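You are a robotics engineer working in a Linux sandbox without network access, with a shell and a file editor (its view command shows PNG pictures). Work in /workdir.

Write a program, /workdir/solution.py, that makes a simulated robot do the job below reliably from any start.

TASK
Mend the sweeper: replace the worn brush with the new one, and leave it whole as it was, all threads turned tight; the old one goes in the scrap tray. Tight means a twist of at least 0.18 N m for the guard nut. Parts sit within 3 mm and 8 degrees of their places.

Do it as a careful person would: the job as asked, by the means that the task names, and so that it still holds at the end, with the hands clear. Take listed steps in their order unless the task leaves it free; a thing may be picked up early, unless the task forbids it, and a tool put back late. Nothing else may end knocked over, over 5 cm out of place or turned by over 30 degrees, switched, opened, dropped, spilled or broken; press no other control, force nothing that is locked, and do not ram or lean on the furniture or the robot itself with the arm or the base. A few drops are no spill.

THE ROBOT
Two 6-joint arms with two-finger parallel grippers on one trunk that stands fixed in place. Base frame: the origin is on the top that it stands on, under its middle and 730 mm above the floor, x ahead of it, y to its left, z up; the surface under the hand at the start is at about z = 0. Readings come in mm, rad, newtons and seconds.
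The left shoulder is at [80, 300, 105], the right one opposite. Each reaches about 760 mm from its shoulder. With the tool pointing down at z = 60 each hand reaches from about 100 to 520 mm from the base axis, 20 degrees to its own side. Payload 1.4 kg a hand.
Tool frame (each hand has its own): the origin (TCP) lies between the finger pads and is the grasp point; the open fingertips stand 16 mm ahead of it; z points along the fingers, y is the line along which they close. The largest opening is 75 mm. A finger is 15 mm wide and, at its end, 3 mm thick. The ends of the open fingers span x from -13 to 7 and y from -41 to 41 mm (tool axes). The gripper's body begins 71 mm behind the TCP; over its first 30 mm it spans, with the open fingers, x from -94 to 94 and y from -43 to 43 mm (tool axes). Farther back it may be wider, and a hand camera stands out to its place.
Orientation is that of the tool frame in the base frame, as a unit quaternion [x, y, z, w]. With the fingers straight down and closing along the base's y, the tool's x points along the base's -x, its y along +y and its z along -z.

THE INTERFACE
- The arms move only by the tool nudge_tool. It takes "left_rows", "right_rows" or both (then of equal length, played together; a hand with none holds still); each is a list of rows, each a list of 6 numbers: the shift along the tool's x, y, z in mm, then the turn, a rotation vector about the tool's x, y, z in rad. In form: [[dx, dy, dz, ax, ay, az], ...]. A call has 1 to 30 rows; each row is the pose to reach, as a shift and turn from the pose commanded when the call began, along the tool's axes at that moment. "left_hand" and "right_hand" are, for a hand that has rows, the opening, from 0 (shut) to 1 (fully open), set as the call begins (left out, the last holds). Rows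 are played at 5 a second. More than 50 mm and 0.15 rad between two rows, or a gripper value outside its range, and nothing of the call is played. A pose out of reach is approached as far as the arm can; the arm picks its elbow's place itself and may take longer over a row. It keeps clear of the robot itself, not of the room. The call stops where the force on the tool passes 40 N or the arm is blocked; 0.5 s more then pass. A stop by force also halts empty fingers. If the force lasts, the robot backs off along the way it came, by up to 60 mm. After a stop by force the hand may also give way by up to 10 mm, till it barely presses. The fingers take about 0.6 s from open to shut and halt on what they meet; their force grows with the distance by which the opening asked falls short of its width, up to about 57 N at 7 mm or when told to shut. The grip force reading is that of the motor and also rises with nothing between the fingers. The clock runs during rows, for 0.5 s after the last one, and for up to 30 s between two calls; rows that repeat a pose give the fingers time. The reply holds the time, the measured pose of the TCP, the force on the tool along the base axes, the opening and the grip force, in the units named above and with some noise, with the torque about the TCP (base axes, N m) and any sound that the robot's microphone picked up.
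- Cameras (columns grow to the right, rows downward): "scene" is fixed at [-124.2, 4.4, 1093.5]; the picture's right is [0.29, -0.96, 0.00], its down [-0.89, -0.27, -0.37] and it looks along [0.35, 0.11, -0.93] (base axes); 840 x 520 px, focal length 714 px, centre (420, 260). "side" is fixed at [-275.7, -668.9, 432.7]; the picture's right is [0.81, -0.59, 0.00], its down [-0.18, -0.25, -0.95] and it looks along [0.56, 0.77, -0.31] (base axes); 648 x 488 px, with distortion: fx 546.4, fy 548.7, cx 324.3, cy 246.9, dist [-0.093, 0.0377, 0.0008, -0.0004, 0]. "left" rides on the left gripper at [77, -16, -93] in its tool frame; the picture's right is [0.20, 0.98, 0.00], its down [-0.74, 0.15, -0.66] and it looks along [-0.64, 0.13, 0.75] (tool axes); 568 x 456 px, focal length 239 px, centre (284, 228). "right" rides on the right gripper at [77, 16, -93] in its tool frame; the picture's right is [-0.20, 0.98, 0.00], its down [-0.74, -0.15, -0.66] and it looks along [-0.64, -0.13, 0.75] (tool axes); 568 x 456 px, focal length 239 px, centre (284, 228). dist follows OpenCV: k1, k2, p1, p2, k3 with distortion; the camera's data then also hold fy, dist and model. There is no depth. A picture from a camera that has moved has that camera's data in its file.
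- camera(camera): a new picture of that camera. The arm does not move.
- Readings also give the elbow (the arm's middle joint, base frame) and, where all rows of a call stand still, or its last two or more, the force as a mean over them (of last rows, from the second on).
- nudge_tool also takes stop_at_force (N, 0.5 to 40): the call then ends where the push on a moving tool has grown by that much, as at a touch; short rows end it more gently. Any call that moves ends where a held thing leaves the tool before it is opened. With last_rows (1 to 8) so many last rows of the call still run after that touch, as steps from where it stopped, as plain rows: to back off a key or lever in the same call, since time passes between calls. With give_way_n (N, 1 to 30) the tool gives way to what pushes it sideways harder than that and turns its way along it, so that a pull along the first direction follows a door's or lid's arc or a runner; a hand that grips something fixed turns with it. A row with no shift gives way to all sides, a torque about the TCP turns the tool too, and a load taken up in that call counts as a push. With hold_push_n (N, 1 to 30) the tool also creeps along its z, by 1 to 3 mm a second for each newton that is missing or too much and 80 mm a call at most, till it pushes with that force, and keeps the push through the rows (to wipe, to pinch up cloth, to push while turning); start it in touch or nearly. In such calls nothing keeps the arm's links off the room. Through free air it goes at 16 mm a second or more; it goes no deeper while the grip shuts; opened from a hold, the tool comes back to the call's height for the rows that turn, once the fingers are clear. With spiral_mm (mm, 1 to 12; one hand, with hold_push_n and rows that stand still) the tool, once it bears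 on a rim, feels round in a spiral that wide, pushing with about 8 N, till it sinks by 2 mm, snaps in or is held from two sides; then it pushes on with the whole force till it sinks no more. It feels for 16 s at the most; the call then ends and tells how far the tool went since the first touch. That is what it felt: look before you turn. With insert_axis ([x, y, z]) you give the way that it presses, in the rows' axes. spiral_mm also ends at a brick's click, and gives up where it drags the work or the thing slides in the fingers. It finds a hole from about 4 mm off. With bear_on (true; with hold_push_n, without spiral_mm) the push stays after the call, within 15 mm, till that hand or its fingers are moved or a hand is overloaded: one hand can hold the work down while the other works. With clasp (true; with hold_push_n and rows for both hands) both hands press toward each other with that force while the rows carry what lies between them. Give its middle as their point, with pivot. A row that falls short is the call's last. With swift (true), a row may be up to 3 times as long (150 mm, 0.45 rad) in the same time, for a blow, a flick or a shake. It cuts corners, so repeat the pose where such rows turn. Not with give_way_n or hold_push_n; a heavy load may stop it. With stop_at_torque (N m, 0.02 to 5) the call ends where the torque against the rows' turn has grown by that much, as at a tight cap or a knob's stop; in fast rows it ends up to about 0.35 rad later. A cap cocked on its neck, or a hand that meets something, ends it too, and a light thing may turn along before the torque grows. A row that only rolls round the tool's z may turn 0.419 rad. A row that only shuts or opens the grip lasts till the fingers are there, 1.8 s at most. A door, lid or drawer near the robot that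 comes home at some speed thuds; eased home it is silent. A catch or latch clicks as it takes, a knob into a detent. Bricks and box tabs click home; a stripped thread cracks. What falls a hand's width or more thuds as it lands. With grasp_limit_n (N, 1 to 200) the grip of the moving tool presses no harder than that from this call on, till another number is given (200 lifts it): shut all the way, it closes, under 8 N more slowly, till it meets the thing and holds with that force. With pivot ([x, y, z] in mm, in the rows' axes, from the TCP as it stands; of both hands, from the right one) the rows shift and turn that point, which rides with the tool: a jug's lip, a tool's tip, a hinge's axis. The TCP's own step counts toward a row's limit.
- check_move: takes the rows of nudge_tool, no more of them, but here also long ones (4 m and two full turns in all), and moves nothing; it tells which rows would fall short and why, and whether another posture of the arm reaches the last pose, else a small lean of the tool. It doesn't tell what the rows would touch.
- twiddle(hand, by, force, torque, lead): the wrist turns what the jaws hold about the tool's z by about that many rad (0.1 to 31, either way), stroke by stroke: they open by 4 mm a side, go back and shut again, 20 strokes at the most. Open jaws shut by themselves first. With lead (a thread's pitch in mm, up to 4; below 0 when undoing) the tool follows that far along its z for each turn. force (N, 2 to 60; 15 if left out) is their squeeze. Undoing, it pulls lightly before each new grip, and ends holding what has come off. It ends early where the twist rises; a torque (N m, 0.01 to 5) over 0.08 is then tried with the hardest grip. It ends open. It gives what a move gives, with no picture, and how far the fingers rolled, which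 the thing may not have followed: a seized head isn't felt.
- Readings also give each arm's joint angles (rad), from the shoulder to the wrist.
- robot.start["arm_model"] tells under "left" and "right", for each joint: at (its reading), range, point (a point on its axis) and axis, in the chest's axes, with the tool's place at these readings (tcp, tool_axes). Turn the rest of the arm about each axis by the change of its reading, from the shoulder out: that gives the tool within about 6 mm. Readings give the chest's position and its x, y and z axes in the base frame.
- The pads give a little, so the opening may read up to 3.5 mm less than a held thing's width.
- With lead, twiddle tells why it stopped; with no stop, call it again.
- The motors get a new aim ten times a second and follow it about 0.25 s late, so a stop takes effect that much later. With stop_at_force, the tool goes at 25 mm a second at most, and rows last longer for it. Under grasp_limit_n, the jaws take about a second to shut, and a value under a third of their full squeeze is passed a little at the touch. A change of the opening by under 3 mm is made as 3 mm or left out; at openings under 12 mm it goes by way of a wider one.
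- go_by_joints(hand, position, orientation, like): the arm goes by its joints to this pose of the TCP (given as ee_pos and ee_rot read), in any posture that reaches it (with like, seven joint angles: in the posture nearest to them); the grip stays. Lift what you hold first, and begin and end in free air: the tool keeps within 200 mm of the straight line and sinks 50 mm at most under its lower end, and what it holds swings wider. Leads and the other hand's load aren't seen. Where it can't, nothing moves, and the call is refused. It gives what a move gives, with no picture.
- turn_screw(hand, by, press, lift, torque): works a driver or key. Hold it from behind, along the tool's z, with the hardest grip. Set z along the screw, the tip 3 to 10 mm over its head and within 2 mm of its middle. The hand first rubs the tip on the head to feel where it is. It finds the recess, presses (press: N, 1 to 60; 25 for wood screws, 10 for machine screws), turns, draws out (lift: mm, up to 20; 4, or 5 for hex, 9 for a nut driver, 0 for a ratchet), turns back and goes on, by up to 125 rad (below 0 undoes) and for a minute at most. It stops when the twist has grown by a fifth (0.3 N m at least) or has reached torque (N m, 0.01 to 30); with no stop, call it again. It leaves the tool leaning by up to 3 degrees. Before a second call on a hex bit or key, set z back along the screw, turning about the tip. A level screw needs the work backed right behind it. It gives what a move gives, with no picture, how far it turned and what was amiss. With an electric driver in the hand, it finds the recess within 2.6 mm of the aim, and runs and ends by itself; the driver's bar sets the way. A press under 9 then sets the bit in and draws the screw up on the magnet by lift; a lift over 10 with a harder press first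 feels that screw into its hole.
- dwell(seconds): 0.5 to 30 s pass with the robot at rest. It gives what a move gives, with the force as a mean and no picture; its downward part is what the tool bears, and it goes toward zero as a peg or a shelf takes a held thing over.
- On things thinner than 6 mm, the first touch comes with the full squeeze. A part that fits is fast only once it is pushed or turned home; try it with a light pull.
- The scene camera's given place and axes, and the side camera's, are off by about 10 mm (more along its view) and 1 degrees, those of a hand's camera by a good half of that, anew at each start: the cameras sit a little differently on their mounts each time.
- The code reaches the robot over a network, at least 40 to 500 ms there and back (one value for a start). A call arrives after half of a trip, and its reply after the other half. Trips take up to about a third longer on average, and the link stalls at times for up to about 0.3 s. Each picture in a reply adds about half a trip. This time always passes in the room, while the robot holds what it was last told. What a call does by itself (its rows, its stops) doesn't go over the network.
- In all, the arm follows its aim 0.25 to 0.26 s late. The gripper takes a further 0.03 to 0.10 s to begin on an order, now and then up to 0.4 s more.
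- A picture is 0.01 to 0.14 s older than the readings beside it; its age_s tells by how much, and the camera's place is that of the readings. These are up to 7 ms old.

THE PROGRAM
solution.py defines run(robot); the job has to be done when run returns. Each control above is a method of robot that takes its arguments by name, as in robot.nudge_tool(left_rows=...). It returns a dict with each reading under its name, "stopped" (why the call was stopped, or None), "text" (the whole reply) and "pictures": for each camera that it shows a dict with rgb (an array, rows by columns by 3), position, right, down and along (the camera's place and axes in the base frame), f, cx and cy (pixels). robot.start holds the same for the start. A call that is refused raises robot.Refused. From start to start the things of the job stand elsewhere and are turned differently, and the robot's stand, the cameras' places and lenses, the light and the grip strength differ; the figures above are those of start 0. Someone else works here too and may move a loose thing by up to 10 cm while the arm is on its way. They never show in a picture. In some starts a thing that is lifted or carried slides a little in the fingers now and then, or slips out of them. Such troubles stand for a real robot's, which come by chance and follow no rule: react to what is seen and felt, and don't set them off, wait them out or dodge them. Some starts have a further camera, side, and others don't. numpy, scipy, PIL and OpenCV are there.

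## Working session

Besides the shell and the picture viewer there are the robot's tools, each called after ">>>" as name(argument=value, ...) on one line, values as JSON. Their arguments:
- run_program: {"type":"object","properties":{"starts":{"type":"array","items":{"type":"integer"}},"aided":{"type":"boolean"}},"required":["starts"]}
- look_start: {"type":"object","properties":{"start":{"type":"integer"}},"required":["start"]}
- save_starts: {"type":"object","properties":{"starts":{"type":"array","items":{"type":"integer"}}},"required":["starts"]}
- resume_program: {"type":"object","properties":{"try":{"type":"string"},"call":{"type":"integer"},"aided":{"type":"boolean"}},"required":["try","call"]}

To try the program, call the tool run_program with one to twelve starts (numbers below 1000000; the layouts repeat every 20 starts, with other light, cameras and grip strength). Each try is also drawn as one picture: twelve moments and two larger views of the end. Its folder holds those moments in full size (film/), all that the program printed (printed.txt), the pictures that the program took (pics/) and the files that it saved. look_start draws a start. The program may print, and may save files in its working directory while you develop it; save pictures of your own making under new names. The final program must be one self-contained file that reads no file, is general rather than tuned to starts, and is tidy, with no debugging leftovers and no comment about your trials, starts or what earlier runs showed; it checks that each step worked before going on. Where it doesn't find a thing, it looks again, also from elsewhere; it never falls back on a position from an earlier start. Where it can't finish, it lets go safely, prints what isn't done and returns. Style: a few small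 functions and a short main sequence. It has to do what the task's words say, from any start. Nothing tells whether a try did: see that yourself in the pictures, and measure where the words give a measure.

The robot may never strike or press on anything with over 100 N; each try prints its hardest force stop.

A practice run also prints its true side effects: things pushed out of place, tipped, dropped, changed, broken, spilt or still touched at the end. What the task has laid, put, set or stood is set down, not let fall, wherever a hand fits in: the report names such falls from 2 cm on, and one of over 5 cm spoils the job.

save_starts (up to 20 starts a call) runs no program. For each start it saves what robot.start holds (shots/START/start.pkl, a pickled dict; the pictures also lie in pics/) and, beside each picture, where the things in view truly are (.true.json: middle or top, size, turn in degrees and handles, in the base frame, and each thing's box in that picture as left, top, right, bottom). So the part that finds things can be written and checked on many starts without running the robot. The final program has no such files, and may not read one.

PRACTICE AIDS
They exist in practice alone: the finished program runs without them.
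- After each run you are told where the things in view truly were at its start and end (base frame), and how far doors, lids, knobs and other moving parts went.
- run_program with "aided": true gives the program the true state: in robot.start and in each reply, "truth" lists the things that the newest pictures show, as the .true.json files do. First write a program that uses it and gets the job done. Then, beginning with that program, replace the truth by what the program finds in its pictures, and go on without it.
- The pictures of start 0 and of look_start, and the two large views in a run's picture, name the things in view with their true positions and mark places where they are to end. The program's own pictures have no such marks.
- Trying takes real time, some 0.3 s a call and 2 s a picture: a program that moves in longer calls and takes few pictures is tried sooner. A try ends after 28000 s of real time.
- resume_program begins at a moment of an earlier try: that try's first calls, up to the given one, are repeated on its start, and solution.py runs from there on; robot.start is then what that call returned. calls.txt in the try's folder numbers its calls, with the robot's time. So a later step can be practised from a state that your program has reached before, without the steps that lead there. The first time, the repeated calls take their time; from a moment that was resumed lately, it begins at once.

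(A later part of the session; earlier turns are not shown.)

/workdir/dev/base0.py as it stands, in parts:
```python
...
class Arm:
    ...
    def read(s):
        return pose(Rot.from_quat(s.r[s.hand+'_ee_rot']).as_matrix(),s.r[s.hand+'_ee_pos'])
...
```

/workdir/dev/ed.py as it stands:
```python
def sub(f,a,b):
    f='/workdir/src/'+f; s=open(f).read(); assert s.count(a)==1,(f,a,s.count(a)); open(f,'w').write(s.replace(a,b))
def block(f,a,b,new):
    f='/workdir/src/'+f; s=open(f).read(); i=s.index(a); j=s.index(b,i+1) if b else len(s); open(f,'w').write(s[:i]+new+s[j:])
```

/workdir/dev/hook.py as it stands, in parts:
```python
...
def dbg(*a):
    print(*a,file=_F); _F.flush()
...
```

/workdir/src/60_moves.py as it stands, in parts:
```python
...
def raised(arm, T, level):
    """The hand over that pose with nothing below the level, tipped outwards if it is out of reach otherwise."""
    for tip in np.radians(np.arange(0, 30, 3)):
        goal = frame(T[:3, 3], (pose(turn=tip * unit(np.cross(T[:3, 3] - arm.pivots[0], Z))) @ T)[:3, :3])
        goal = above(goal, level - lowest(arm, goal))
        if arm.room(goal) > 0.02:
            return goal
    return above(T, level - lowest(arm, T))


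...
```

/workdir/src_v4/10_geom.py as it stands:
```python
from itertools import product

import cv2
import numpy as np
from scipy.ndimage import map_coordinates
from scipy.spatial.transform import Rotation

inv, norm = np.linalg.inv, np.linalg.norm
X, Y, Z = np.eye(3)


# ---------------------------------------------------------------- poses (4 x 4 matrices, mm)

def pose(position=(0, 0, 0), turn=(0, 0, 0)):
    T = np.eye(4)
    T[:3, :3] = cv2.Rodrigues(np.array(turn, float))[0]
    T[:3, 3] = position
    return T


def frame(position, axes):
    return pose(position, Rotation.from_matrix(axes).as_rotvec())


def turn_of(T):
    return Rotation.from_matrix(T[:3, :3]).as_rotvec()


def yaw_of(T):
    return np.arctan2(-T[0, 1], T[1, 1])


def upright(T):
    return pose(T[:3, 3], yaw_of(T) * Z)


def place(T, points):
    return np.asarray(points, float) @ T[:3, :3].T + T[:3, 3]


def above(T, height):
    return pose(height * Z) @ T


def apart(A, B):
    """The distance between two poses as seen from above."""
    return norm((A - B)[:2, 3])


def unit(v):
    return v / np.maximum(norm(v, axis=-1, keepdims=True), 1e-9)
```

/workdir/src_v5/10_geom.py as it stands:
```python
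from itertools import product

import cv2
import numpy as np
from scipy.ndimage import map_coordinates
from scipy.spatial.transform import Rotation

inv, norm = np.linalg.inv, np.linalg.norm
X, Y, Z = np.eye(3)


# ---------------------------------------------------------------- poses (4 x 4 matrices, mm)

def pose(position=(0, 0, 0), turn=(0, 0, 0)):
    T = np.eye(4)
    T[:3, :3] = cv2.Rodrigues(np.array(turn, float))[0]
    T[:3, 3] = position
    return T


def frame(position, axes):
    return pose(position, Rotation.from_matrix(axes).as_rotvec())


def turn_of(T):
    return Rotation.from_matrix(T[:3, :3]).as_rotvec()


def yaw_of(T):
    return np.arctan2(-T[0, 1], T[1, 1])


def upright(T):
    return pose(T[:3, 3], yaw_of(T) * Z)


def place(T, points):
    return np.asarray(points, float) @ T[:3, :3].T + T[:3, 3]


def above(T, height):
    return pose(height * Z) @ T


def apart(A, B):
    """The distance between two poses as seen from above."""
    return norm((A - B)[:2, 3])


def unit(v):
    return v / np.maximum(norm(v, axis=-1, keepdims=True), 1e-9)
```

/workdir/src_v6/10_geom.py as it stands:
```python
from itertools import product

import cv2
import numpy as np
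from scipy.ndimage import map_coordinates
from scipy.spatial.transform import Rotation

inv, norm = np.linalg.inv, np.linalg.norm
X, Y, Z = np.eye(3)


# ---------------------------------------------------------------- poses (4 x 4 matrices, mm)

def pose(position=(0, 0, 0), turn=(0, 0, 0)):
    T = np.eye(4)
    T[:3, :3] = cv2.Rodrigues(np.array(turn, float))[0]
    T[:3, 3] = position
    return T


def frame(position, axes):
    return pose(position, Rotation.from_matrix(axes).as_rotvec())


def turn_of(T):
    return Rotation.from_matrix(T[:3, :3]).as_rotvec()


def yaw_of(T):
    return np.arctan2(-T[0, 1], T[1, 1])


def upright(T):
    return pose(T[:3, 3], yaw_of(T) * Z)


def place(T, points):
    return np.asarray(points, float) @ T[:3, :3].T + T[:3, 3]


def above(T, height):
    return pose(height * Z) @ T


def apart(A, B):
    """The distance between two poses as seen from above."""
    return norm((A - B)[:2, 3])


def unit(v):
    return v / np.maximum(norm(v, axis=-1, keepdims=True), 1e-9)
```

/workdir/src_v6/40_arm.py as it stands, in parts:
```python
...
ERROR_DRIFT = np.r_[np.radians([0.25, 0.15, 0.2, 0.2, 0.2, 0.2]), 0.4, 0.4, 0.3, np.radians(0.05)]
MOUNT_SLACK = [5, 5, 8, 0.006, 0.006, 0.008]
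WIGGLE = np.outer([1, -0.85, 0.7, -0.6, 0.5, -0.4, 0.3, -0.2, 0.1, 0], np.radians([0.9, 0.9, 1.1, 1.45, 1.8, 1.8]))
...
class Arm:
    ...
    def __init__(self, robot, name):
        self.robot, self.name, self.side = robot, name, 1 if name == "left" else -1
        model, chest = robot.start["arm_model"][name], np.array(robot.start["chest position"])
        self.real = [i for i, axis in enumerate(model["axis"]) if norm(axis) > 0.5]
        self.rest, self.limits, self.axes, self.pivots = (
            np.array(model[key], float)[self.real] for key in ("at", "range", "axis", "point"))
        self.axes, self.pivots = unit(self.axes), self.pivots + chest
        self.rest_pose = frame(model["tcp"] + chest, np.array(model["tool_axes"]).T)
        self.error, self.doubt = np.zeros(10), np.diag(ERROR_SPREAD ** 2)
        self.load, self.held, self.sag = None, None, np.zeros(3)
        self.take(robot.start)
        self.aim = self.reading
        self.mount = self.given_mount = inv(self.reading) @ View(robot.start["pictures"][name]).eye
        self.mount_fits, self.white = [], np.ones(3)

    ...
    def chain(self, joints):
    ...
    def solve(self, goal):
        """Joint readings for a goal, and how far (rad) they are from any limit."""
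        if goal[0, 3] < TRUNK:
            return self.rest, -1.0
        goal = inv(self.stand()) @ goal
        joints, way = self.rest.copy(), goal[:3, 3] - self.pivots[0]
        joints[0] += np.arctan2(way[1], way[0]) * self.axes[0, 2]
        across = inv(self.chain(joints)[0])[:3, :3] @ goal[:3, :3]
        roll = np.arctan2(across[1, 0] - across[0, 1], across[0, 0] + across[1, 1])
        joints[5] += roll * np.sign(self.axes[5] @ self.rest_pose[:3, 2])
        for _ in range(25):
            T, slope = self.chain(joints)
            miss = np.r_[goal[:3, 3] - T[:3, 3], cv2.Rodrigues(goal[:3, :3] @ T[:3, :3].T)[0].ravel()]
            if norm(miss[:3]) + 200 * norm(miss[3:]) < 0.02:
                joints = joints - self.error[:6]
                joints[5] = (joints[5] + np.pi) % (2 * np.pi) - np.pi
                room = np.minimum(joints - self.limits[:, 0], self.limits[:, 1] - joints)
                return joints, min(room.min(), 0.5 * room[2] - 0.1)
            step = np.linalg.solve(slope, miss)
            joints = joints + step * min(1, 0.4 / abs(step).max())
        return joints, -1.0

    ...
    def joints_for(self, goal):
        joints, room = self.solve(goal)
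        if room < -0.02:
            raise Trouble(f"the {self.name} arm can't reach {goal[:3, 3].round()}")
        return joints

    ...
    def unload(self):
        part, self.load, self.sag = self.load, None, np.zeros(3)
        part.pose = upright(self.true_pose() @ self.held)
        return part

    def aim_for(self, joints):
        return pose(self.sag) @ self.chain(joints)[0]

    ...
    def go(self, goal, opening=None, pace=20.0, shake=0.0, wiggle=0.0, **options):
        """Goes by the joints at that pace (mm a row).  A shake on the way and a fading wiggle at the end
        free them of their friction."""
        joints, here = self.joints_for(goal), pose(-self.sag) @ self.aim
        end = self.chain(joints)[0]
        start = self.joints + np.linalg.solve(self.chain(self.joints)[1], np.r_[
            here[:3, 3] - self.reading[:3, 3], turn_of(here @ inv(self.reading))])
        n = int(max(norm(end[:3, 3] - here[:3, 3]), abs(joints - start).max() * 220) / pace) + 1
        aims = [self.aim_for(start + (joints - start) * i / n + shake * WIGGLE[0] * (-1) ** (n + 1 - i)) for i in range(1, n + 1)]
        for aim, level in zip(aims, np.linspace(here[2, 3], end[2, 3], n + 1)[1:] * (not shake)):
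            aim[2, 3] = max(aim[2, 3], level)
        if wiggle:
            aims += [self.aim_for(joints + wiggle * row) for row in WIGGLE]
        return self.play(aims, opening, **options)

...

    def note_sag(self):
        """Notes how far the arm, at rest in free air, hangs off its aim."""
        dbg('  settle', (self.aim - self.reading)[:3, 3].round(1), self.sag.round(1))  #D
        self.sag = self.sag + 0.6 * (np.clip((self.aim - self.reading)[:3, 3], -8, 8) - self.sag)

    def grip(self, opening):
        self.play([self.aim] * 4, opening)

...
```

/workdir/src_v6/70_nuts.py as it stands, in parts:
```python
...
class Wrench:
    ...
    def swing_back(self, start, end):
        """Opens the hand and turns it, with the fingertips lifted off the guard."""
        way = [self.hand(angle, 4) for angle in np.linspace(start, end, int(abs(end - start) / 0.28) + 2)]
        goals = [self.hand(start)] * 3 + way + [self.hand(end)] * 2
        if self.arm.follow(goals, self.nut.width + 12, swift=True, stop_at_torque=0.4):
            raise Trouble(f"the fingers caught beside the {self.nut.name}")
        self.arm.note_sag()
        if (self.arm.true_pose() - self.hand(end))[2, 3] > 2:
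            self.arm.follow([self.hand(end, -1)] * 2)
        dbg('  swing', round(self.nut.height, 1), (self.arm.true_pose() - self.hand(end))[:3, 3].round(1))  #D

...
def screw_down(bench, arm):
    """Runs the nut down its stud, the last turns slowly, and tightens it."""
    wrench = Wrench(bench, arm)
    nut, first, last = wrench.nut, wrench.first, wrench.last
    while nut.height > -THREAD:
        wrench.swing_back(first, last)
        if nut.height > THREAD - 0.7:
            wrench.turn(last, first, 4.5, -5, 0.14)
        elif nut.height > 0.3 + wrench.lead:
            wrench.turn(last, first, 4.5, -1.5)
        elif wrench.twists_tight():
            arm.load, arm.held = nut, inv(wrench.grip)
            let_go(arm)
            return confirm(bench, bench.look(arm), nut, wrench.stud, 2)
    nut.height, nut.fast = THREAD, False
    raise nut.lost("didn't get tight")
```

```bash
cd /workdir; python - <<'EOF'
exec(open('dev/ed.py').read())
sub('10_geom.py','''def apart(A, B):''','''def offset(A, B):
    """The shift and turn, along the base's axes, that take B to A."""
    return np.r_[A[:3, 3] - B[:3, 3], cv2.Rodrigues(A[:3, :3] @ B[:3, :3].T)[0].ravel()]


def nudged(T, by):
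    return frame(T[:3, 3] + by[:3], (pose(turn=by[3:]) @ T)[:3, :3])


def apart(A, B):''')
sub('40_arm.py','self.load, self.held, self.sag = None, None, np.zeros(3)','self.load, self.held, self.sag = None, None, np.zeros(6)')
sub('40_arm.py','self.load, None, np.zeros(3)','self.load, None, np.zeros(6)')
sub('40_arm.py','miss = np.r_[goal[:3, 3] - T[:3, 3], cv2.Rodrigues(goal[:3, :3] @ T[:3, :3].T)[0].ravel()]','miss = offset(goal, T)')
sub('40_arm.py','return pose(self.sag) @ self.chain(joints)[0]','return nudged(self.chain(joints)[0], self.sag)')
sub('40_arm.py','self.joints_for(goal), pose(-self.sag) @ self.aim','self.joints_for(goal), nudged(self.aim, -self.sag)')
sub('40_arm.py','''np.linalg.solve(self.chain(self.joints)[1], np.r_[
            here[:3, 3] - self.reading[:3, 3], turn_of(here @ inv(self.reading))])''','np.linalg.solve(self.chain(self.joints)[1], offset(here, self.reading))')
block('40_arm.py','    def note_sag(self):','    def grip(self','''    def note_sag(self, turn_share=0.6):
        """Notes how far the arm, at rest in free air, hangs off its aim."""
        dbg('  settle', (self.aim - self.reading)[:3, 3].round(1), np.degrees(offset(self.aim, self.reading)[3:]).round(1), self.sag[:3].round(1), np.degrees(self.sag[3:]).round(1))  #D
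        sag = np.clip(offset(self.aim, self.reading), -MOST_SAG, MOST_SAG)
        self.sag = self.sag + np.repeat([0.6, turn_share], 3) * (sag - self.sag)

''')
sub('40_arm.py','MOUNT_SLACK = [5, 5, 8, 0.006, 0.006, 0.008]','MOUNT_SLACK, MOST_SAG = [5, 5, 8, 0.006, 0.006, 0.008], np.repeat([8, 0.025], 3)')
sub('70_nuts.py','self.arm.note_sag()','self.arm.note_sag(0)')
sub('70_nuts.py','nut, wrench.stud, 2)','nut, wrench.stud, 3)')
sub('60_moves.py','goal = frame(T[:3, 3], (pose(turn=tip * unit(np.cross(T[:3, 3] - arm.pivots[0], Z))) @ T)[:3, :3])','goal = nudged(T, np.r_[0, 0, 0, tip * unit(np.cross(T[:3, 3] - arm.pivots[0], Z))])')
EOF
grep -n "offset" src/*.py; sed -n '/def go(/,/def grip/p' src/40_arm.py; cat dev/ed.py
```

```text
src/10_geom.py:45:def offset(A, B):
src/20_fit.py:99:        """The steepest rise along each normal: its offset in pixels and its contrast."""
src/20_fit.py:108:        offset = steps[i] + 0.5 * np.clip(0.5 * (a - c) / np.minimum(a - 2 * b + c, -1e-6), -1, 1)
src/20_fit.py:109:        return offset, b / (self.colours(at).mean(1) + 20)
src/20_fit.py:136:        offset, contrast = view.edges(at, normal, outline[:, 6], reach)
src/20_fit.py:137:        target, trust = at + offset[:, None] * normal, np.clip((contrast - 0.02) / 0.08, 0, 1)
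src/40_arm.py:25:    """Goals are true poses.  `error` holds the joints' offsets and the arm's misplacement (x, y, z, yaw),
src/40_arm.py:81:            miss = offset(goal, T)
src/40_arm.py:141:        start = self.joints + np.linalg.solve(self.chain(self.joints)[1], offset(here, self.reading))
src/40_arm.py:156:        dbg('  settle', (self.aim - self.reading)[:3, 3].round(1), np.degrees(offset(self.aim, self.reading)[3:]).round(1), self.sag[:3].round(1), np.degrees(self.sag[3:]).round(1))  #D
src/40_arm.py:157:        sag = np.clip(offset(self.aim, self.reading), -MOST_SAG, MOST_SAG)
src/60_moves.py:107:    things += [(pose(part.pose[:3, 3] + offset), (6, 6, 9)) for offset in part.snags]
    def go(self, goal, opening=None, pace=20.0, shake=0.0, wiggle=0.0, **options):
        """Goes by the joints at that pace (mm a row).  A shake on the way and a fading wiggle at the end
        free them of their friction."""
        joints, here = self.joints_for(goal), nudged(self.aim, -self.sag)
        end = self.chain(joints)[0]
        start = self.joints + np.linalg.solve(self.chain(self.joints)[1], offset(here, self.reading))
        n = int(max(norm(end[:3, 3] - here[:3, 3]), abs(joints - start).max() * 220) / pace) + 1
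        aims = [self.aim_for(start + (joints - start) * i / n + shake * WIGGLE[0] * (-1) ** (n + 1 - i)) for i in range(1, n + 1)]
        for aim, level in zip(aims, np.linspace(here[2, 3], end[2, 3], n + 1)[1:] * (not shake)):
            aim[2, 3] = max(aim[2, 3], level)
        if wiggle:
            aims += [self.aim_for(joints + wiggle * row) for row in WIGGLE]
        return self.play(aims, opening, **options)

    def settle(self, goal):
        self.go(goal, pace=8, wiggle=1.0)
        self.note_sag()

    def note_sag(self, turn_share=0.6):
        """Notes how far the arm, at rest in free air, hangs off its aim."""
        dbg('  settle', (self.aim - self.reading)[:3, 3].round(1), np.degrees(offset(self.aim, self.reading)[3:]).round(1), self.sag[:3].round(1), np.degrees(self.sag[3:]).round(1))  #D
        sag = np.clip(offset(self.aim, self.reading), -MOST_SAG, MOST_SAG)
        self.sag = self.sag + np.repeat([0.6, turn_share], 3) * (sag - self.sag)

    def grip(self, opening):
def sub(f,a,b):
    f='/workdir/src/'+f; s=open(f).read(); assert s.count(a)==1,(f,a,s.count(a)); open(f,'w').write(s.replace(a,b))
def block(f,a,b,new):
    f='/workdir/src/'+f; s=open(f).read(); i=s.index(a); j=s.index(b,i+1) if b else len(s); open(f,'w').write(s[:i]+new+s[j:])
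```

```bash
cd /workdir; sed -i 's/def offset(A, B)/def difference(A, B)/' src/10_geom.py; sed -i 's/\boffset(/difference(/g' src/40_arm.py; dev/mk.sh; python dev/undef.py
```

```text
unused local colours at
undefined ['dev_steps', 'patch_start', 'restore']
unused []
```

>>> run_program(starts=[120,121,122,123,124,125,127,128,131,134,136,166])

```text
start 120: the program ran to its end; ended at 1039 s after 464 calls; force stops 0; side effects: none; picture: runs/020_start120/film.png
truly, at the start (base frame, mm): brush middle [294.0, -236.0, 25.0], turned -102.0 degrees; brush guard middle [300.0, 90.0, 77.0], turned -90.0 degrees; guard nut middle [300.0, 187.0, 87.0], turned -90.0 degrees; guard nut middle [300.0, -7.0, 87.0], turned -90.0 degrees; worn brush middle [300.0, 90.0, 67.0], turned -90.0 degrees; scrap tray top [210.0, 410.0, 4.0], turned -90.0 degrees; left drive wheel middle [268.0, 232.0, 67.0], turned to -0.0 degrees (shut 0.0, open 360.0); brush holder middle [293.0, -236.0, 13.0], turned -12.0 degrees; service leaflet middle [502.0, 459.0, 133.0], turned -86.0 degrees; upturned sweeper middle [300.0, 90.0, 49.0], turned -90.0 degrees; scrap tray middle [210.0, 410.0, 15.0], turned -90.0 degrees; right drive wheel middle [268.0, -52.0, 67.0], turned to -0.0 degrees (shut 0.0, open 360.0); desk lamp middle [520.0, -699.0, 258.0], turned -30.0 degrees
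truly, at the end (base frame, mm): brush middle [301.0, 91.0, 66.0], turned -90.0 degrees; brush guard middle [300.0, 89.0, 76.0], turned -90.0 degrees; guard nut middle [301.0, 187.0, 87.0], turned -123.0 degrees; guard nut middle [300.0, -7.0, 87.0], turned -114.0 degrees; worn brush middle [211.0, 409.0, 21.0], turned 90.0 degrees; scrap tray top [210.0, 410.0, 4.0], turned -90.0 degrees; scrap tray middle [210.0, 410.0, 15.0], turned -90.0 degrees; left drive wheel middle [269.0, 232.0, 67.0], turned to -0.0 degrees (shut 0.0, open 360.0); brush holder middle [294.0, -237.0, 13.0], turned -12.0 degrees; service leaflet middle [502.0, 459.0, 133.0], turned -86.0 degrees; upturned sweeper middle [300.0, 90.0, 49.0], turned -90.0 degrees; right drive wheel middle [268.0, -52.0, 67.0], turned to -0.0 degrees (shut 0.0, open 360.0); cube bin middle [210.0, -720.0, 93.0], turned -90.0 degrees
truly, parts that move: left drive wheel turns from 0 (shut) to 360 (open) degrees: -0 at the start, -0 to -0 on the way, -0 at the end; right drive wheel turns from 0 (shut) to 360 (open) degrees: -0 at the start, -0 to -0 on the way, -0 at the end
The sweeper is mended.

start 121: the program ran to its end; ended at 1122 s after 476 calls; force stops 0; side effects: none; picture: runs/020_start121/film.png
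truly, at the start (base frame, mm): brush middle [382.0, -344.0, 25.0], turned -96.0 degrees; brush guard middle [400.0, -60.0, 77.0], turned -90.0 degrees; guard nut middle [400.0, 37.0, 87.0], turned -90.0 degrees; guard nut middle [400.0, -157.0, 87.0], turned -90.0 degrees; worn brush middle [400.0, -60.0, 67.0], turned -90.0 degrees; scrap tray top [310.0, 260.0, 4.0], turned -90.0 degrees; right drive wheel middle [368.0, -202.0, 67.0], turned to -0.0 degrees (shut 0.0, open 360.0); brush holder middle [382.0, -344.0, 13.0], turned -6.0 degrees; scrap tray middle [310.0, 260.0, 15.0], turned -90.0 degrees; service leaflet middle [590.0, 309.0, 133.0], turned -91.0 degrees; left drive wheel middle [368.0, 82.0, 67.0], turned to -0.0 degrees (shut 0.0, open 360.0); upturned sweeper middle [400.0, -60.0, 49.0], turned -90.0 degrees
truly, at the end (base frame, mm): brush middle [401.0, -59.0, 66.0], turned -90.0 degrees; brush guard middle [400.0, -59.0, 76.0], turned -90.0 degrees; guard nut middle [400.0, 37.0, 87.0], turned -84.0 degrees; guard nut middle [401.0, -157.0, 87.0], turned -115.0 degrees; worn brush middle [322.0, 266.0, 21.0], turned -90.0 degrees; scrap tray top [310.0, 260.0, 4.0], turned -90.0 degrees; scrap tray middle [310.0, 260.0, 15.0], turned -90.0 degrees; brush holder middle [382.0, -344.0, 13.0], turned -6.0 degrees; right drive wheel middle [370.0, -202.0, 67.0], turned to -0.0 degrees (shut 0.0, open 360.0); left drive wheel middle [368.0, 82.0, 67.0], turned to -0.0 degrees (shut 0.0, open 360.0); service leaflet middle [590.0, 309.0, 133.0], turned -91.0 degrees; upturned sweeper middle [401.0, -60.0, 49.0], turned -90.0 degrees
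truly, parts that move: right drive wheel turns from 0 (shut) to 360 (open) degrees: -0 at the start, -0 to -0 on the way, -0 at the end; left drive wheel turns from 0 (shut) to 360 (open) degrees: -0 at the start, -0 to -0 on the way, -0 at the end
Trouble: the guard slipped out
The sweeper is mended.

start 122: the program ran to its end; ended at 1230 s after 469 calls; force stops 0; side effects: none; picture: runs/020_start122/film.png
truly, at the start (base frame, mm): brush middle [276.0, -305.0, 25.0], turned -109.0 degrees; brush guard middle [300.0, 40.0, 77.0], turned -90.0 degrees; guard nut middle [300.0, 137.0, 87.0], turned -90.0 degrees; guard nut middle [300.0, -57.0, 87.0], turned -90.0 degrees; worn brush middle [300.0, 40.0, 67.0], turned -90.0 degrees; scrap tray top [210.0, 360.0, 4.0], turned -90.0 degrees; brush holder middle [275.0, -305.0, 13.0], turned -19.0 degrees; service leaflet middle [527.0, 414.0, 133.0], turned -88.0 degrees; left drive wheel middle [268.0, 182.0, 67.0], turned to -0.0 degrees (shut 0.0, open 360.0); scrap tray middle [210.0, 360.0, 15.0], turned -90.0 degrees; right drive wheel middle [268.0, -102.0, 67.0], turned to -0.0 degrees (shut 0.0, open 360.0); upturned sweeper middle [300.0, 40.0, 49.0], turned -90.0 degrees; desk lamp middle [520.0, -749.0, 258.0], turned -30.0 degrees
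truly, at the end (base frame, mm): brush middle [301.0, 40.0, 66.0], turned -90.0 degrees; brush guard middle [301.0, 39.0, 76.0], turned -90.0 degrees; guard nut middle [301.0, 137.0, 87.0], turned -151.0 degrees; guard nut middle [300.0, -57.0, 87.0], turned -109.0 degrees; worn brush middle [214.0, 363.0, 21.0], turned -90.0 degrees; scrap tray top [210.0, 360.0, 4.0], turned -90.0 degrees; scrap tray middle [210.0, 360.0, 15.0], turned -90.0 degrees; brush holder middle [276.0, -305.0, 13.0], turned -19.0 degrees; left drive wheel middle [269.0, 182.0, 67.0], turned to -0.0 degrees (shut 0.0, open 360.0); right drive wheel middle [268.0, -102.0, 67.0], turned to -0.0 degrees (shut 0.0, open 360.0); service leaflet middle [527.0, 414.0, 133.0], turned -88.0 degrees; upturned sweeper middle [301.0, 40.0, 49.0], turned -90.0 degrees; cube bin middle [210.0, -770.0, 93.0], turned -90.0 degrees
truly, parts that move: left drive wheel turns from 0 (shut) to 360 (open) degrees: -0 at the start, -0 to -0 on the way, -0 at the end; right drive wheel turns from 0 (shut) to 360 (open) degrees: -0 at the start, -0 to -0 on the way, -0 at the end
The sweeper is mended.

start 123: the program ran to its end; ended at 1207 s after 501 calls; force stops 0; side effects: none; picture: runs/020_start123/film.png
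truly, at the start (base frame, mm): brush middle [309.0, -282.0, 25.0], turned -72.0 degrees; brush guard middle [400.0, 40.0, 77.0], turned -90.0 degrees; guard nut middle [400.0, 137.0, 87.0], turned -90.0 degrees; guard nut middle [400.0, -57.0, 87.0], turned -90.0 degrees; worn brush middle [400.0, 40.0, 67.0], turned -90.0 degrees; scrap tray top [310.0, 360.0, 4.0], turned -90.0 degrees; left drive wheel middle [368.0, 182.0, 67.0], turned to -0.0 degrees (shut 0.0, open 360.0); brush holder middle [308.0, -282.0, 13.0], turned 18.0 degrees; scrap tray middle [310.0, 360.0, 15.0], turned -90.0 degrees; right drive wheel middle [368.0, -102.0, 67.0], turned to -0.0 degrees (shut 0.0, open 360.0); service leaflet middle [616.0, 410.0, 133.0], turned -89.0 degrees; upturned sweeper middle [400.0, 40.0, 49.0], turned -90.0 degrees
truly, at the end (base frame, mm): brush middle [401.0, 40.0, 66.0], turned -90.0 degrees; brush guard middle [400.0, 39.0, 76.0], turned -90.0 degrees; guard nut middle [401.0, 137.0, 87.0], turned -130.0 degrees; guard nut middle [400.0, -57.0, 87.0], turned -69.0 degrees; worn brush middle [301.0, 360.0, 21.0], turned -90.0 degrees; scrap tray top [310.0, 360.0, 4.0], turned -90.0 degrees; scrap tray middle [310.0, 360.0, 15.0], turned -90.0 degrees; brush holder middle [309.0, -282.0, 13.0], turned 18.0 degrees; left drive wheel middle [369.0, 182.0, 67.0], turned to -0.0 degrees (shut 0.0, open 360.0); right drive wheel middle [368.0, -102.0, 67.0], turned to -0.0 degrees (shut 0.0, open 360.0); upturned sweeper middle [400.0, 40.0, 49.0], turned -90.0 degrees; service leaflet middle [616.0, 410.0, 133.0], turned -89.0 degrees; cube bin middle [310.0, -770.0, 93.0], turned -90.0 degrees
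truly, parts that move: left drive wheel turns from 0 (shut) to 360 (open) degrees: -0 at the start, -0 to -0 on the way, -0 at the end; right drive wheel turns from 0 (shut) to 360 (open) degrees: -0 at the start, -0 to -0 on the way, -0 at the end
Trouble: the new brush slipped out
Trouble: the new brush slipped out
Trouble: the new brush slipped out
The sweeper is mended.

start 124: the program ran to its end; ended at 1092 s after 488 calls; force stops 0; side effects: none; picture: runs/020_start124/film.png
truly, at the start (base frame, mm): brush middle [257.0, -288.0, 25.0], turned -80.0 degrees; brush guard middle [400.0, -10.0, 77.0], turned -90.0 degrees; guard nut middle [400.0, 87.0, 87.0], turned -90.0 degrees; guard nut middle [400.0, -107.0, 87.0], turned -90.0 degrees; worn brush middle [400.0, -10.0, 67.0], turned -90.0 degrees; scrap tray top [310.0, 310.0, 4.0], turned -90.0 degrees; scrap tray middle [310.0, 310.0, 15.0], turned -90.0 degrees; right drive wheel middle [368.0, -152.0, 67.0], turned to -0.0 degrees (shut 0.0, open 360.0); left drive wheel middle [368.0, 132.0, 67.0], turned to -0.0 degrees (shut 0.0, open 360.0); brush holder middle [256.0, -288.0, 13.0], turned 10.0 degrees; service leaflet middle [624.0, 357.0, 133.0], turned -91.0 degrees; upturned sweeper middle [400.0, -10.0, 49.0], turned -90.0 degrees
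truly, at the end (base frame, mm): brush middle [401.0, -10.0, 66.0], turned -90.0 degrees; brush guard middle [399.0, -10.0, 76.0], turned -90.0 degrees; guard nut middle [400.0, 87.0, 87.0], turned -104.0 degrees; guard nut middle [400.0, -107.0, 87.0], turned -105.0 degrees; worn brush middle [311.0, 311.0, 21.0], turned -90.0 degrees; scrap tray top [310.0, 310.0, 4.0], turned -90.0 degrees; brush holder middle [256.0, -288.0, 13.0], turned 10.0 degrees; scrap tray middle [310.0, 310.0, 15.0], turned -90.0 degrees; right drive wheel middle [368.0, -152.0, 67.0], turned to -0.0 degrees (shut 0.0, open 360.0); left drive wheel middle [368.0, 132.0, 67.0], turned to -0.0 degrees (shut 0.0, open 360.0); service leaflet middle [624.0, 357.0, 133.0], turned -91.0 degrees; upturned sweeper middle [400.0, -10.0, 49.0], turned -90.0 degrees
truly, parts that move: right drive wheel turns from 0 (shut) to 360 (open) degrees: -0 at the start, -0 to -0 on the way, -0 at the end; left drive wheel turns from 0 (shut) to 360 (open) degrees: -0 at the start, -0 to -0 on the way, -0 at the end
The sweeper is mended.

start 125: the program ran to its end; ended at 1054 s after 452 calls; force stops 0; side effects: none; picture: runs/020_start125/film.png
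truly, at the start (base frame, mm): brush middle [376.0, -402.0, 25.0], turned -124.0 degrees; brush guard middle [400.0, -60.0, 77.0], turned -90.0 degrees; guard nut middle [400.0, 37.0, 87.0], turned -90.0 degrees; guard nut middle [400.0, -157.0, 87.0], turned -90.0 degrees; worn brush middle [400.0, -60.0, 67.0], turned -90.0 degrees; scrap tray top [310.0, 260.0, 4.0], turned -90.0 degrees; right drive wheel middle [368.0, -202.0, 67.0], turned to -0.0 degrees (shut 0.0, open 360.0); scrap tray middle [310.0, 260.0, 15.0], turned -90.0 degrees; brush holder middle [375.0, -402.0, 13.0], turned -34.0 degrees; service leaflet middle [622.0, 321.0, 133.0], turned -90.0 degrees; left drive wheel middle [368.0, 82.0, 67.0], turned to -0.0 degrees (shut 0.0, open 360.0); upturned sweeper middle [400.0, -60.0, 49.0], turned -90.0 degrees
truly, at the end (base frame, mm): brush middle [401.0, -60.0, 66.0], turned -90.0 degrees; brush guard middle [401.0, -60.0, 76.0], turned -90.0 degrees; guard nut middle [401.0, 37.0, 87.0], turned -151.0 degrees; guard nut middle [401.0, -157.0, 87.0], turned -99.0 degrees; worn brush middle [309.0, 262.0, 21.0], turned -90.0 degrees; scrap tray top [310.0, 260.0, 4.0], turned -90.0 degrees; scrap tray middle [310.0, 260.0, 15.0], turned -90.0 degrees; brush holder middle [375.0, -402.0, 13.0], turned -34.0 degrees; right drive wheel middle [369.0, -202.0, 67.0], turned to -0.0 degrees (shut 0.0, open 360.0); left drive wheel middle [369.0, 82.0, 67.0], turned to -0.0 degrees (shut 0.0, open 360.0); upturned sweeper middle [401.0, -60.0, 49.0], turned -90.0 degrees; service leaflet middle [622.0, 321.0, 133.0], turned -90.0 degrees
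truly, parts that move: right drive wheel turns from 0 (shut) to 360 (open) degrees: -0 at the start, -0 to -0 on the way, -0 at the end; left drive wheel turns from 0 (shut) to 360 (open) degrees: -0 at the start, -0 to -0 on the way, -0 at the end
The sweeper is mended.

start 127: the program ran to its end; ended at 1069 s after 479 calls; force stops 0; side effects: none; picture: runs/020_start127/film.png
truly, at the start (base frame, mm): brush middle [196.0, -365.0, 25.0], turned -98.0 degrees; brush guard middle [400.0, -60.0, 77.0], turned -90.0 degrees; guard nut middle [400.0, 37.0, 87.0], turned -90.0 degrees; guard nut middle [400.0, -157.0, 87.0], turned -90.0 degrees; worn brush middle [400.0, -60.0, 67.0], turned -90.0 degrees; scrap tray top [310.0, 260.0, 4.0], turned -90.0 degrees; right drive wheel middle [368.0, -202.0, 67.0], turned to -0.0 degrees (shut 0.0, open 360.0); scrap tray middle [310.0, 260.0, 15.0], turned -90.0 degrees; left drive wheel middle [368.0, 82.0, 67.0], turned to -0.0 degrees (shut 0.0, open 360.0); service leaflet middle [629.0, 307.0, 133.0], turned -90.0 degrees; brush holder middle [196.0, -365.0, 13.0], turned -8.0 degrees; upturned sweeper middle [400.0, -60.0, 49.0], turned -90.0 degrees
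truly, at the end (base frame, mm): brush middle [401.0, -61.0, 66.0], turned -90.0 degrees; brush guard middle [400.0, -60.0, 77.0], turned -90.0 degrees; guard nut middle [400.0, 36.0, 87.0], turned -157.0 degrees; guard nut middle [400.0, -158.0, 87.0], turned -98.0 degrees; worn brush middle [310.0, 264.0, 21.0], turned -90.0 degrees; scrap tray top [310.0, 260.0, 4.0], turned -90.0 degrees; brush holder middle [199.0, -365.0, 13.0], turned -8.0 degrees; scrap tray middle [310.0, 260.0, 15.0], turned -90.0 degrees; right drive wheel middle [368.0, -203.0, 67.0], turned to -0.0 degrees (shut 0.0, open 360.0); left drive wheel middle [368.0, 81.0, 67.0], turned to -0.0 degrees (shut 0.0, open 360.0); upturned sweeper middle [400.0, -61.0, 49.0], turned -90.0 degrees; service leaflet middle [629.0, 307.0, 133.0], turned -90.0 degrees
truly, parts that move: right drive wheel turns from 0 (shut) to 360 (open) degrees: -0 at the start, -0 to -0 on the way, -0 at the end; left drive wheel turns from 0 (shut) to 360 (open) degrees: -0 at the start, -0 to -0 on the way, -0 at the end
Trouble: the new brush slipped out
The sweeper is mended.

start 128: the program ran to its end; ended at 1090 s after 469 calls; force stops 0; side effects: none; picture: runs/020_start128/film.png
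truly, at the start (base frame, mm): brush middle [231.0, -351.0, 25.0], turned -89.0 degrees; brush guard middle [350.0, -10.0, 77.0], turned -90.0 degrees; guard nut middle [350.0, 87.0, 87.0], turned -90.0 degrees; guard nut middle [350.0, -107.0, 87.0], turned -90.0 degrees; worn brush middle [350.0, -10.0, 67.0], turned -90.0 degrees; scrap tray top [260.0, 310.0, 4.0], turned -90.0 degrees; service leaflet middle [521.0, 356.0, 133.0], turned -87.0 degrees; right drive wheel middle [318.0, -152.0, 67.0], turned to -0.0 degrees (shut 0.0, open 360.0); scrap tray middle [260.0, 310.0, 15.0], turned -90.0 degrees; left drive wheel middle [318.0, 132.0, 67.0], turned to -0.0 degrees (shut 0.0, open 360.0); brush holder middle [230.0, -351.0, 13.0], turned 1.0 degrees; upturned sweeper middle [350.0, -10.0, 49.0], turned -90.0 degrees
truly, at the end (base frame, mm): brush middle [351.0, -10.0, 66.0], turned -90.0 degrees; brush guard middle [350.0, -10.0, 77.0], turned -90.0 degrees; guard nut middle [351.0, 87.0, 87.0], turned -100.0 degrees; guard nut middle [351.0, -107.0, 87.0], turned -119.0 degrees; worn brush middle [263.0, 312.0, 21.0], turned -90.0 degrees; scrap tray top [260.0, 310.0, 4.0], turned -90.0 degrees; brush holder middle [231.0, -350.0, 13.0], turned 1.0 degrees; scrap tray middle [260.0, 310.0, 15.0], turned -90.0 degrees; right drive wheel middle [319.0, -152.0, 67.0], turned to -0.0 degrees (shut 0.0, open 360.0); left drive wheel middle [319.0, 132.0, 67.0], turned to -0.0 degrees (shut 0.0, open 360.0); service leaflet middle [521.0, 356.0, 133.0], turned -87.0 degrees; upturned sweeper middle [351.0, -10.0, 49.0], turned -90.0 degrees
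truly, parts that move: right drive wheel turns from 0 (shut) to 360 (open) degrees: -0 at the start, -0 to -0 on the way, -0 at the end; left drive wheel turns from 0 (shut) to 360 (open) degrees: -0 at the start, -0 to -0 on the way, -0 at the end
The sweeper is mended.

start 131: the program ran to its end; ended at 1019 s after 465 calls; force stops 0; side effects: none; picture: runs/020_start131/film.png
truly, at the start (base frame, mm): brush middle [286.0, -300.0, 25.0], turned -100.0 degrees; brush guard middle [350.0, -10.0, 77.0], turned -90.0 degrees; guard nut middle [350.0, 87.0, 87.0], turned -90.0 degrees; guard nut middle [350.0, -107.0, 87.0], turned -90.0 degrees; worn brush middle [350.0, -10.0, 67.0], turned -90.0 degrees; scrap tray top [260.0, 310.0, 4.0], turned -90.0 degrees; brush holder middle [285.0, -300.0, 13.0], turned -10.0 degrees; right drive wheel middle [318.0, -152.0, 67.0], turned to -0.0 degrees (shut 0.0, open 360.0); scrap tray middle [260.0, 310.0, 15.0], turned -90.0 degrees; service leaflet middle [576.0, 355.0, 133.0], turned -89.0 degrees; left drive wheel middle [318.0, 132.0, 67.0], turned to -0.0 degrees (shut 0.0, open 360.0); upturned sweeper middle [350.0, -10.0, 49.0], turned -90.0 degrees
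truly, at the end (base frame, mm): brush middle [352.0, -10.0, 66.0], turned -90.0 degrees; brush guard middle [352.0, -11.0, 77.0], turned -90.0 degrees; guard nut middle [352.0, 87.0, 87.0], turned -118.0 degrees; guard nut middle [352.0, -107.0, 87.0], turned -113.0 degrees; worn brush middle [259.0, 314.0, 21.0], turned -90.0 degrees; scrap tray top [260.0, 310.0, 4.0], turned -90.0 degrees; scrap tray middle [260.0, 310.0, 15.0], turned -90.0 degrees; brush holder middle [286.0, -300.0, 13.0], turned -10.0 degrees; right drive wheel middle [320.0, -152.0, 67.0], turned to -0.0 degrees (shut 0.0, open 360.0); left drive wheel middle [319.0, 132.0, 67.0], turned to -0.0 degrees (shut 0.0, open 360.0); service leaflet middle [576.0, 355.0, 133.0], turned -89.0 degrees; upturned sweeper middle [352.0, -10.0, 49.0], turned -90.0 degrees
truly, parts that move: right drive wheel turns from 0 (shut) to 360 (open) degrees: -0 at the start, -0 to -0 on the way, -0 at the end; left drive wheel turns from 0 (shut) to 360 (open) degrees: -0 at the start, -0 to -0 on the way, -0 at the end
The sweeper is mended.

start 134: the program ran to its end; ended at 1080 s after 462 calls; force stops 0; side effects: none; picture: runs/020_start134/film.png
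truly, at the start (base frame, mm): brush middle [223.0, -350.0, 25.0], turned -120.0 degrees; brush guard middle [400.0, -60.0, 77.0], turned -90.0 degrees; guard nut middle [400.0, 37.0, 87.0], turned -90.0 degrees; guard nut middle [400.0, -157.0, 87.0], turned -90.0 degrees; worn brush middle [400.0, -60.0, 67.0], turned -90.0 degrees; scrap tray top [310.0, 260.0, 4.0], turned -90.0 degrees; right drive wheel middle [368.0, -202.0, 67.0], turned to -0.0 degrees (shut 0.0, open 360.0); scrap tray middle [310.0, 260.0, 15.0], turned -90.0 degrees; service leaflet middle [600.0, 315.0, 133.0], turned -85.0 degrees; brush holder middle [222.0, -349.0, 13.0], turned -30.0 degrees; left drive wheel middle [368.0, 82.0, 67.0], turned to -0.0 degrees (shut 0.0, open 360.0); upturned sweeper middle [400.0, -60.0, 49.0], turned -90.0 degrees
truly, at the end (base frame, mm): brush middle [401.0, -61.0, 66.0], turned -90.0 degrees; brush guard middle [401.0, -60.0, 76.0], turned -90.0 degrees; guard nut middle [401.0, 37.0, 87.0], turned -124.0 degrees; guard nut middle [401.0, -157.0, 87.0], turned -101.0 degrees; worn brush middle [310.0, 262.0, 21.0], turned -89.0 degrees; scrap tray top [310.0, 260.0, 4.0], turned -90.0 degrees; brush holder middle [223.0, -350.0, 13.0], turned -30.0 degrees; scrap tray middle [310.0, 260.0, 15.0], turned -90.0 degrees; right drive wheel middle [369.0, -202.0, 67.0], turned to -0.0 degrees (shut 0.0, open 360.0); left drive wheel middle [369.0, 82.0, 67.0], turned to -0.0 degrees (shut 0.0, open 360.0); upturned sweeper middle [401.0, -60.0, 49.0], turned -90.0 degrees; service leaflet middle [600.0, 315.0, 133.0], turned -85.0 degrees
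truly, parts that move: right drive wheel turns from 0 (shut) to 360 (open) degrees: -0 at the start, -0 to -0 on the way, -0 at the end; left drive wheel turns from 0 (shut) to 360 (open) degrees: -0 at the start, -0 to -0 on the way, -0 at the end
The sweeper is mended.

start 136: the program ran to its end; ended at 1126 s after 455 calls; force stops 0; side effects: none; picture: runs/020_start136/film.png
truly, at the start (base frame, mm): brush middle [310.0, -287.0, 25.0], turned -89.0 degrees; brush guard middle [300.0, 40.0, 77.0], turned -90.0 degrees; guard nut middle [300.0, 137.0, 87.0], turned -90.0 degrees; guard nut middle [300.0, -57.0, 87.0], turned -90.0 degrees; worn brush middle [300.0, 40.0, 67.0], turned -90.0 degrees; scrap tray top [210.0, 360.0, 4.0], turned -90.0 degrees; left drive wheel middle [268.0, 182.0, 67.0], turned to -0.0 degrees (shut 0.0, open 360.0); brush holder middle [309.0, -287.0, 13.0], turned 1.0 degrees; scrap tray middle [210.0, 360.0, 15.0], turned -90.0 degrees; service leaflet middle [438.0, 421.0, 133.0], turned -88.0 degrees; right drive wheel middle [268.0, -102.0, 67.0], turned to -0.0 degrees (shut 0.0, open 360.0); upturned sweeper middle [300.0, 40.0, 49.0], turned -90.0 degrees; desk lamp middle [520.0, -749.0, 258.0], turned -30.0 degrees
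truly, at the end (base frame, mm): brush middle [301.0, 40.0, 66.0], turned -90.0 degrees; brush guard middle [301.0, 39.0, 77.0], turned -90.0 degrees; guard nut middle [301.0, 137.0, 87.0], turned -101.0 degrees; guard nut middle [301.0, -57.0, 87.0], turned -123.0 degrees; worn brush middle [211.0, 359.0, 21.0], turned 90.0 degrees; scrap tray top [210.0, 360.0, 4.0], turned -90.0 degrees; scrap tray middle [210.0, 360.0, 15.0], turned -90.0 degrees; brush holder middle [311.0, -287.0, 13.0], turned 1.0 degrees; left drive wheel middle [269.0, 182.0, 67.0], turned to 0.0 degrees (shut 0.0, open 360.0); service leaflet middle [438.0, 421.0, 133.0], turned -88.0 degrees; right drive wheel middle [269.0, -102.0, 67.0], turned to 0.0 degrees (shut 0.0, open 360.0); upturned sweeper middle [301.0, 40.0, 49.0], turned -90.0 degrees; cube bin middle [210.0, -770.0, 93.0], turned -90.0 degrees
truly, parts that move: left drive wheel turns from 0 (shut) to 360 (open) degrees: -0 at the start, -0 to -0 on the way, 0 at the end; right drive wheel turns from 0 (shut) to 360 (open) degrees: -0 at the start, -0 to -0 on the way, 0 at the end
The sweeper is mended.

start 166: the program ran to its end; ended at 1035 s after 465 calls; force stops 0; side effects: none; picture: runs/020_start166/film.png
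truly, at the start (base frame, mm): brush middle [358.0, -401.0, 25.0], turned -120.0 degrees; brush guard middle [400.0, -110.0, 77.0], turned -90.0 degrees; guard nut middle [400.0, -13.0, 87.0], turned -90.0 degrees; guard nut middle [400.0, -207.0, 87.0], turned -90.0 degrees; worn brush middle [400.0, -110.0, 67.0], turned -90.0 degrees; scrap tray top [310.0, 210.0, 4.0], turned -90.0 degrees; right drive wheel middle [368.0, -252.0, 67.0], turned to -0.0 degrees (shut 0.0, open 360.0); scrap tray middle [310.0, 210.0, 15.0], turned -90.0 degrees; brush holder middle [358.0, -401.0, 13.0], turned -30.0 degrees; service leaflet middle [592.0, 256.0, 133.0], turned -89.0 degrees; upturned sweeper middle [400.0, -110.0, 49.0], turned -90.0 degrees; left drive wheel middle [368.0, 32.0, 67.0], turned to -0.0 degrees (shut 0.0, open 360.0)
truly, at the end (base frame, mm): brush middle [400.0, -111.0, 66.0], turned -90.0 degrees; brush guard middle [401.0, -110.0, 77.0], turned -90.0 degrees; guard nut middle [401.0, -13.0, 87.0], turned -99.0 degrees; guard nut middle [401.0, -207.0, 87.0], turned -114.0 degrees; worn brush middle [311.0, 212.0, 21.0], turned -90.0 degrees; scrap tray top [310.0, 210.0, 4.0], turned -90.0 degrees; scrap tray middle [310.0, 210.0, 15.0], turned -90.0 degrees; brush holder middle [357.0, -400.0, 13.0], turned -29.0 degrees; right drive wheel middle [369.0, -252.0, 67.0], turned to -0.0 degrees (shut 0.0, open 360.0); upturned sweeper middle [401.0, -110.0, 49.0], turned -90.0 degrees; left drive wheel middle [369.0, 32.0, 67.0], turned to -0.0 degrees (shut 0.0, open 360.0); service leaflet middle [592.0, 256.0, 133.0], turned -89.0 degrees
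truly, parts that move: right drive wheel turns from 0 (shut) to 360 (open) degrees: -0 at the start, -0 to -0 on the way, -0 at the end; left drive wheel turns from 0 (shut) to 360 (open) degrees: -0 at the start, -0 to -0 on the way, -0 at the end
The sweeper is mended.
```

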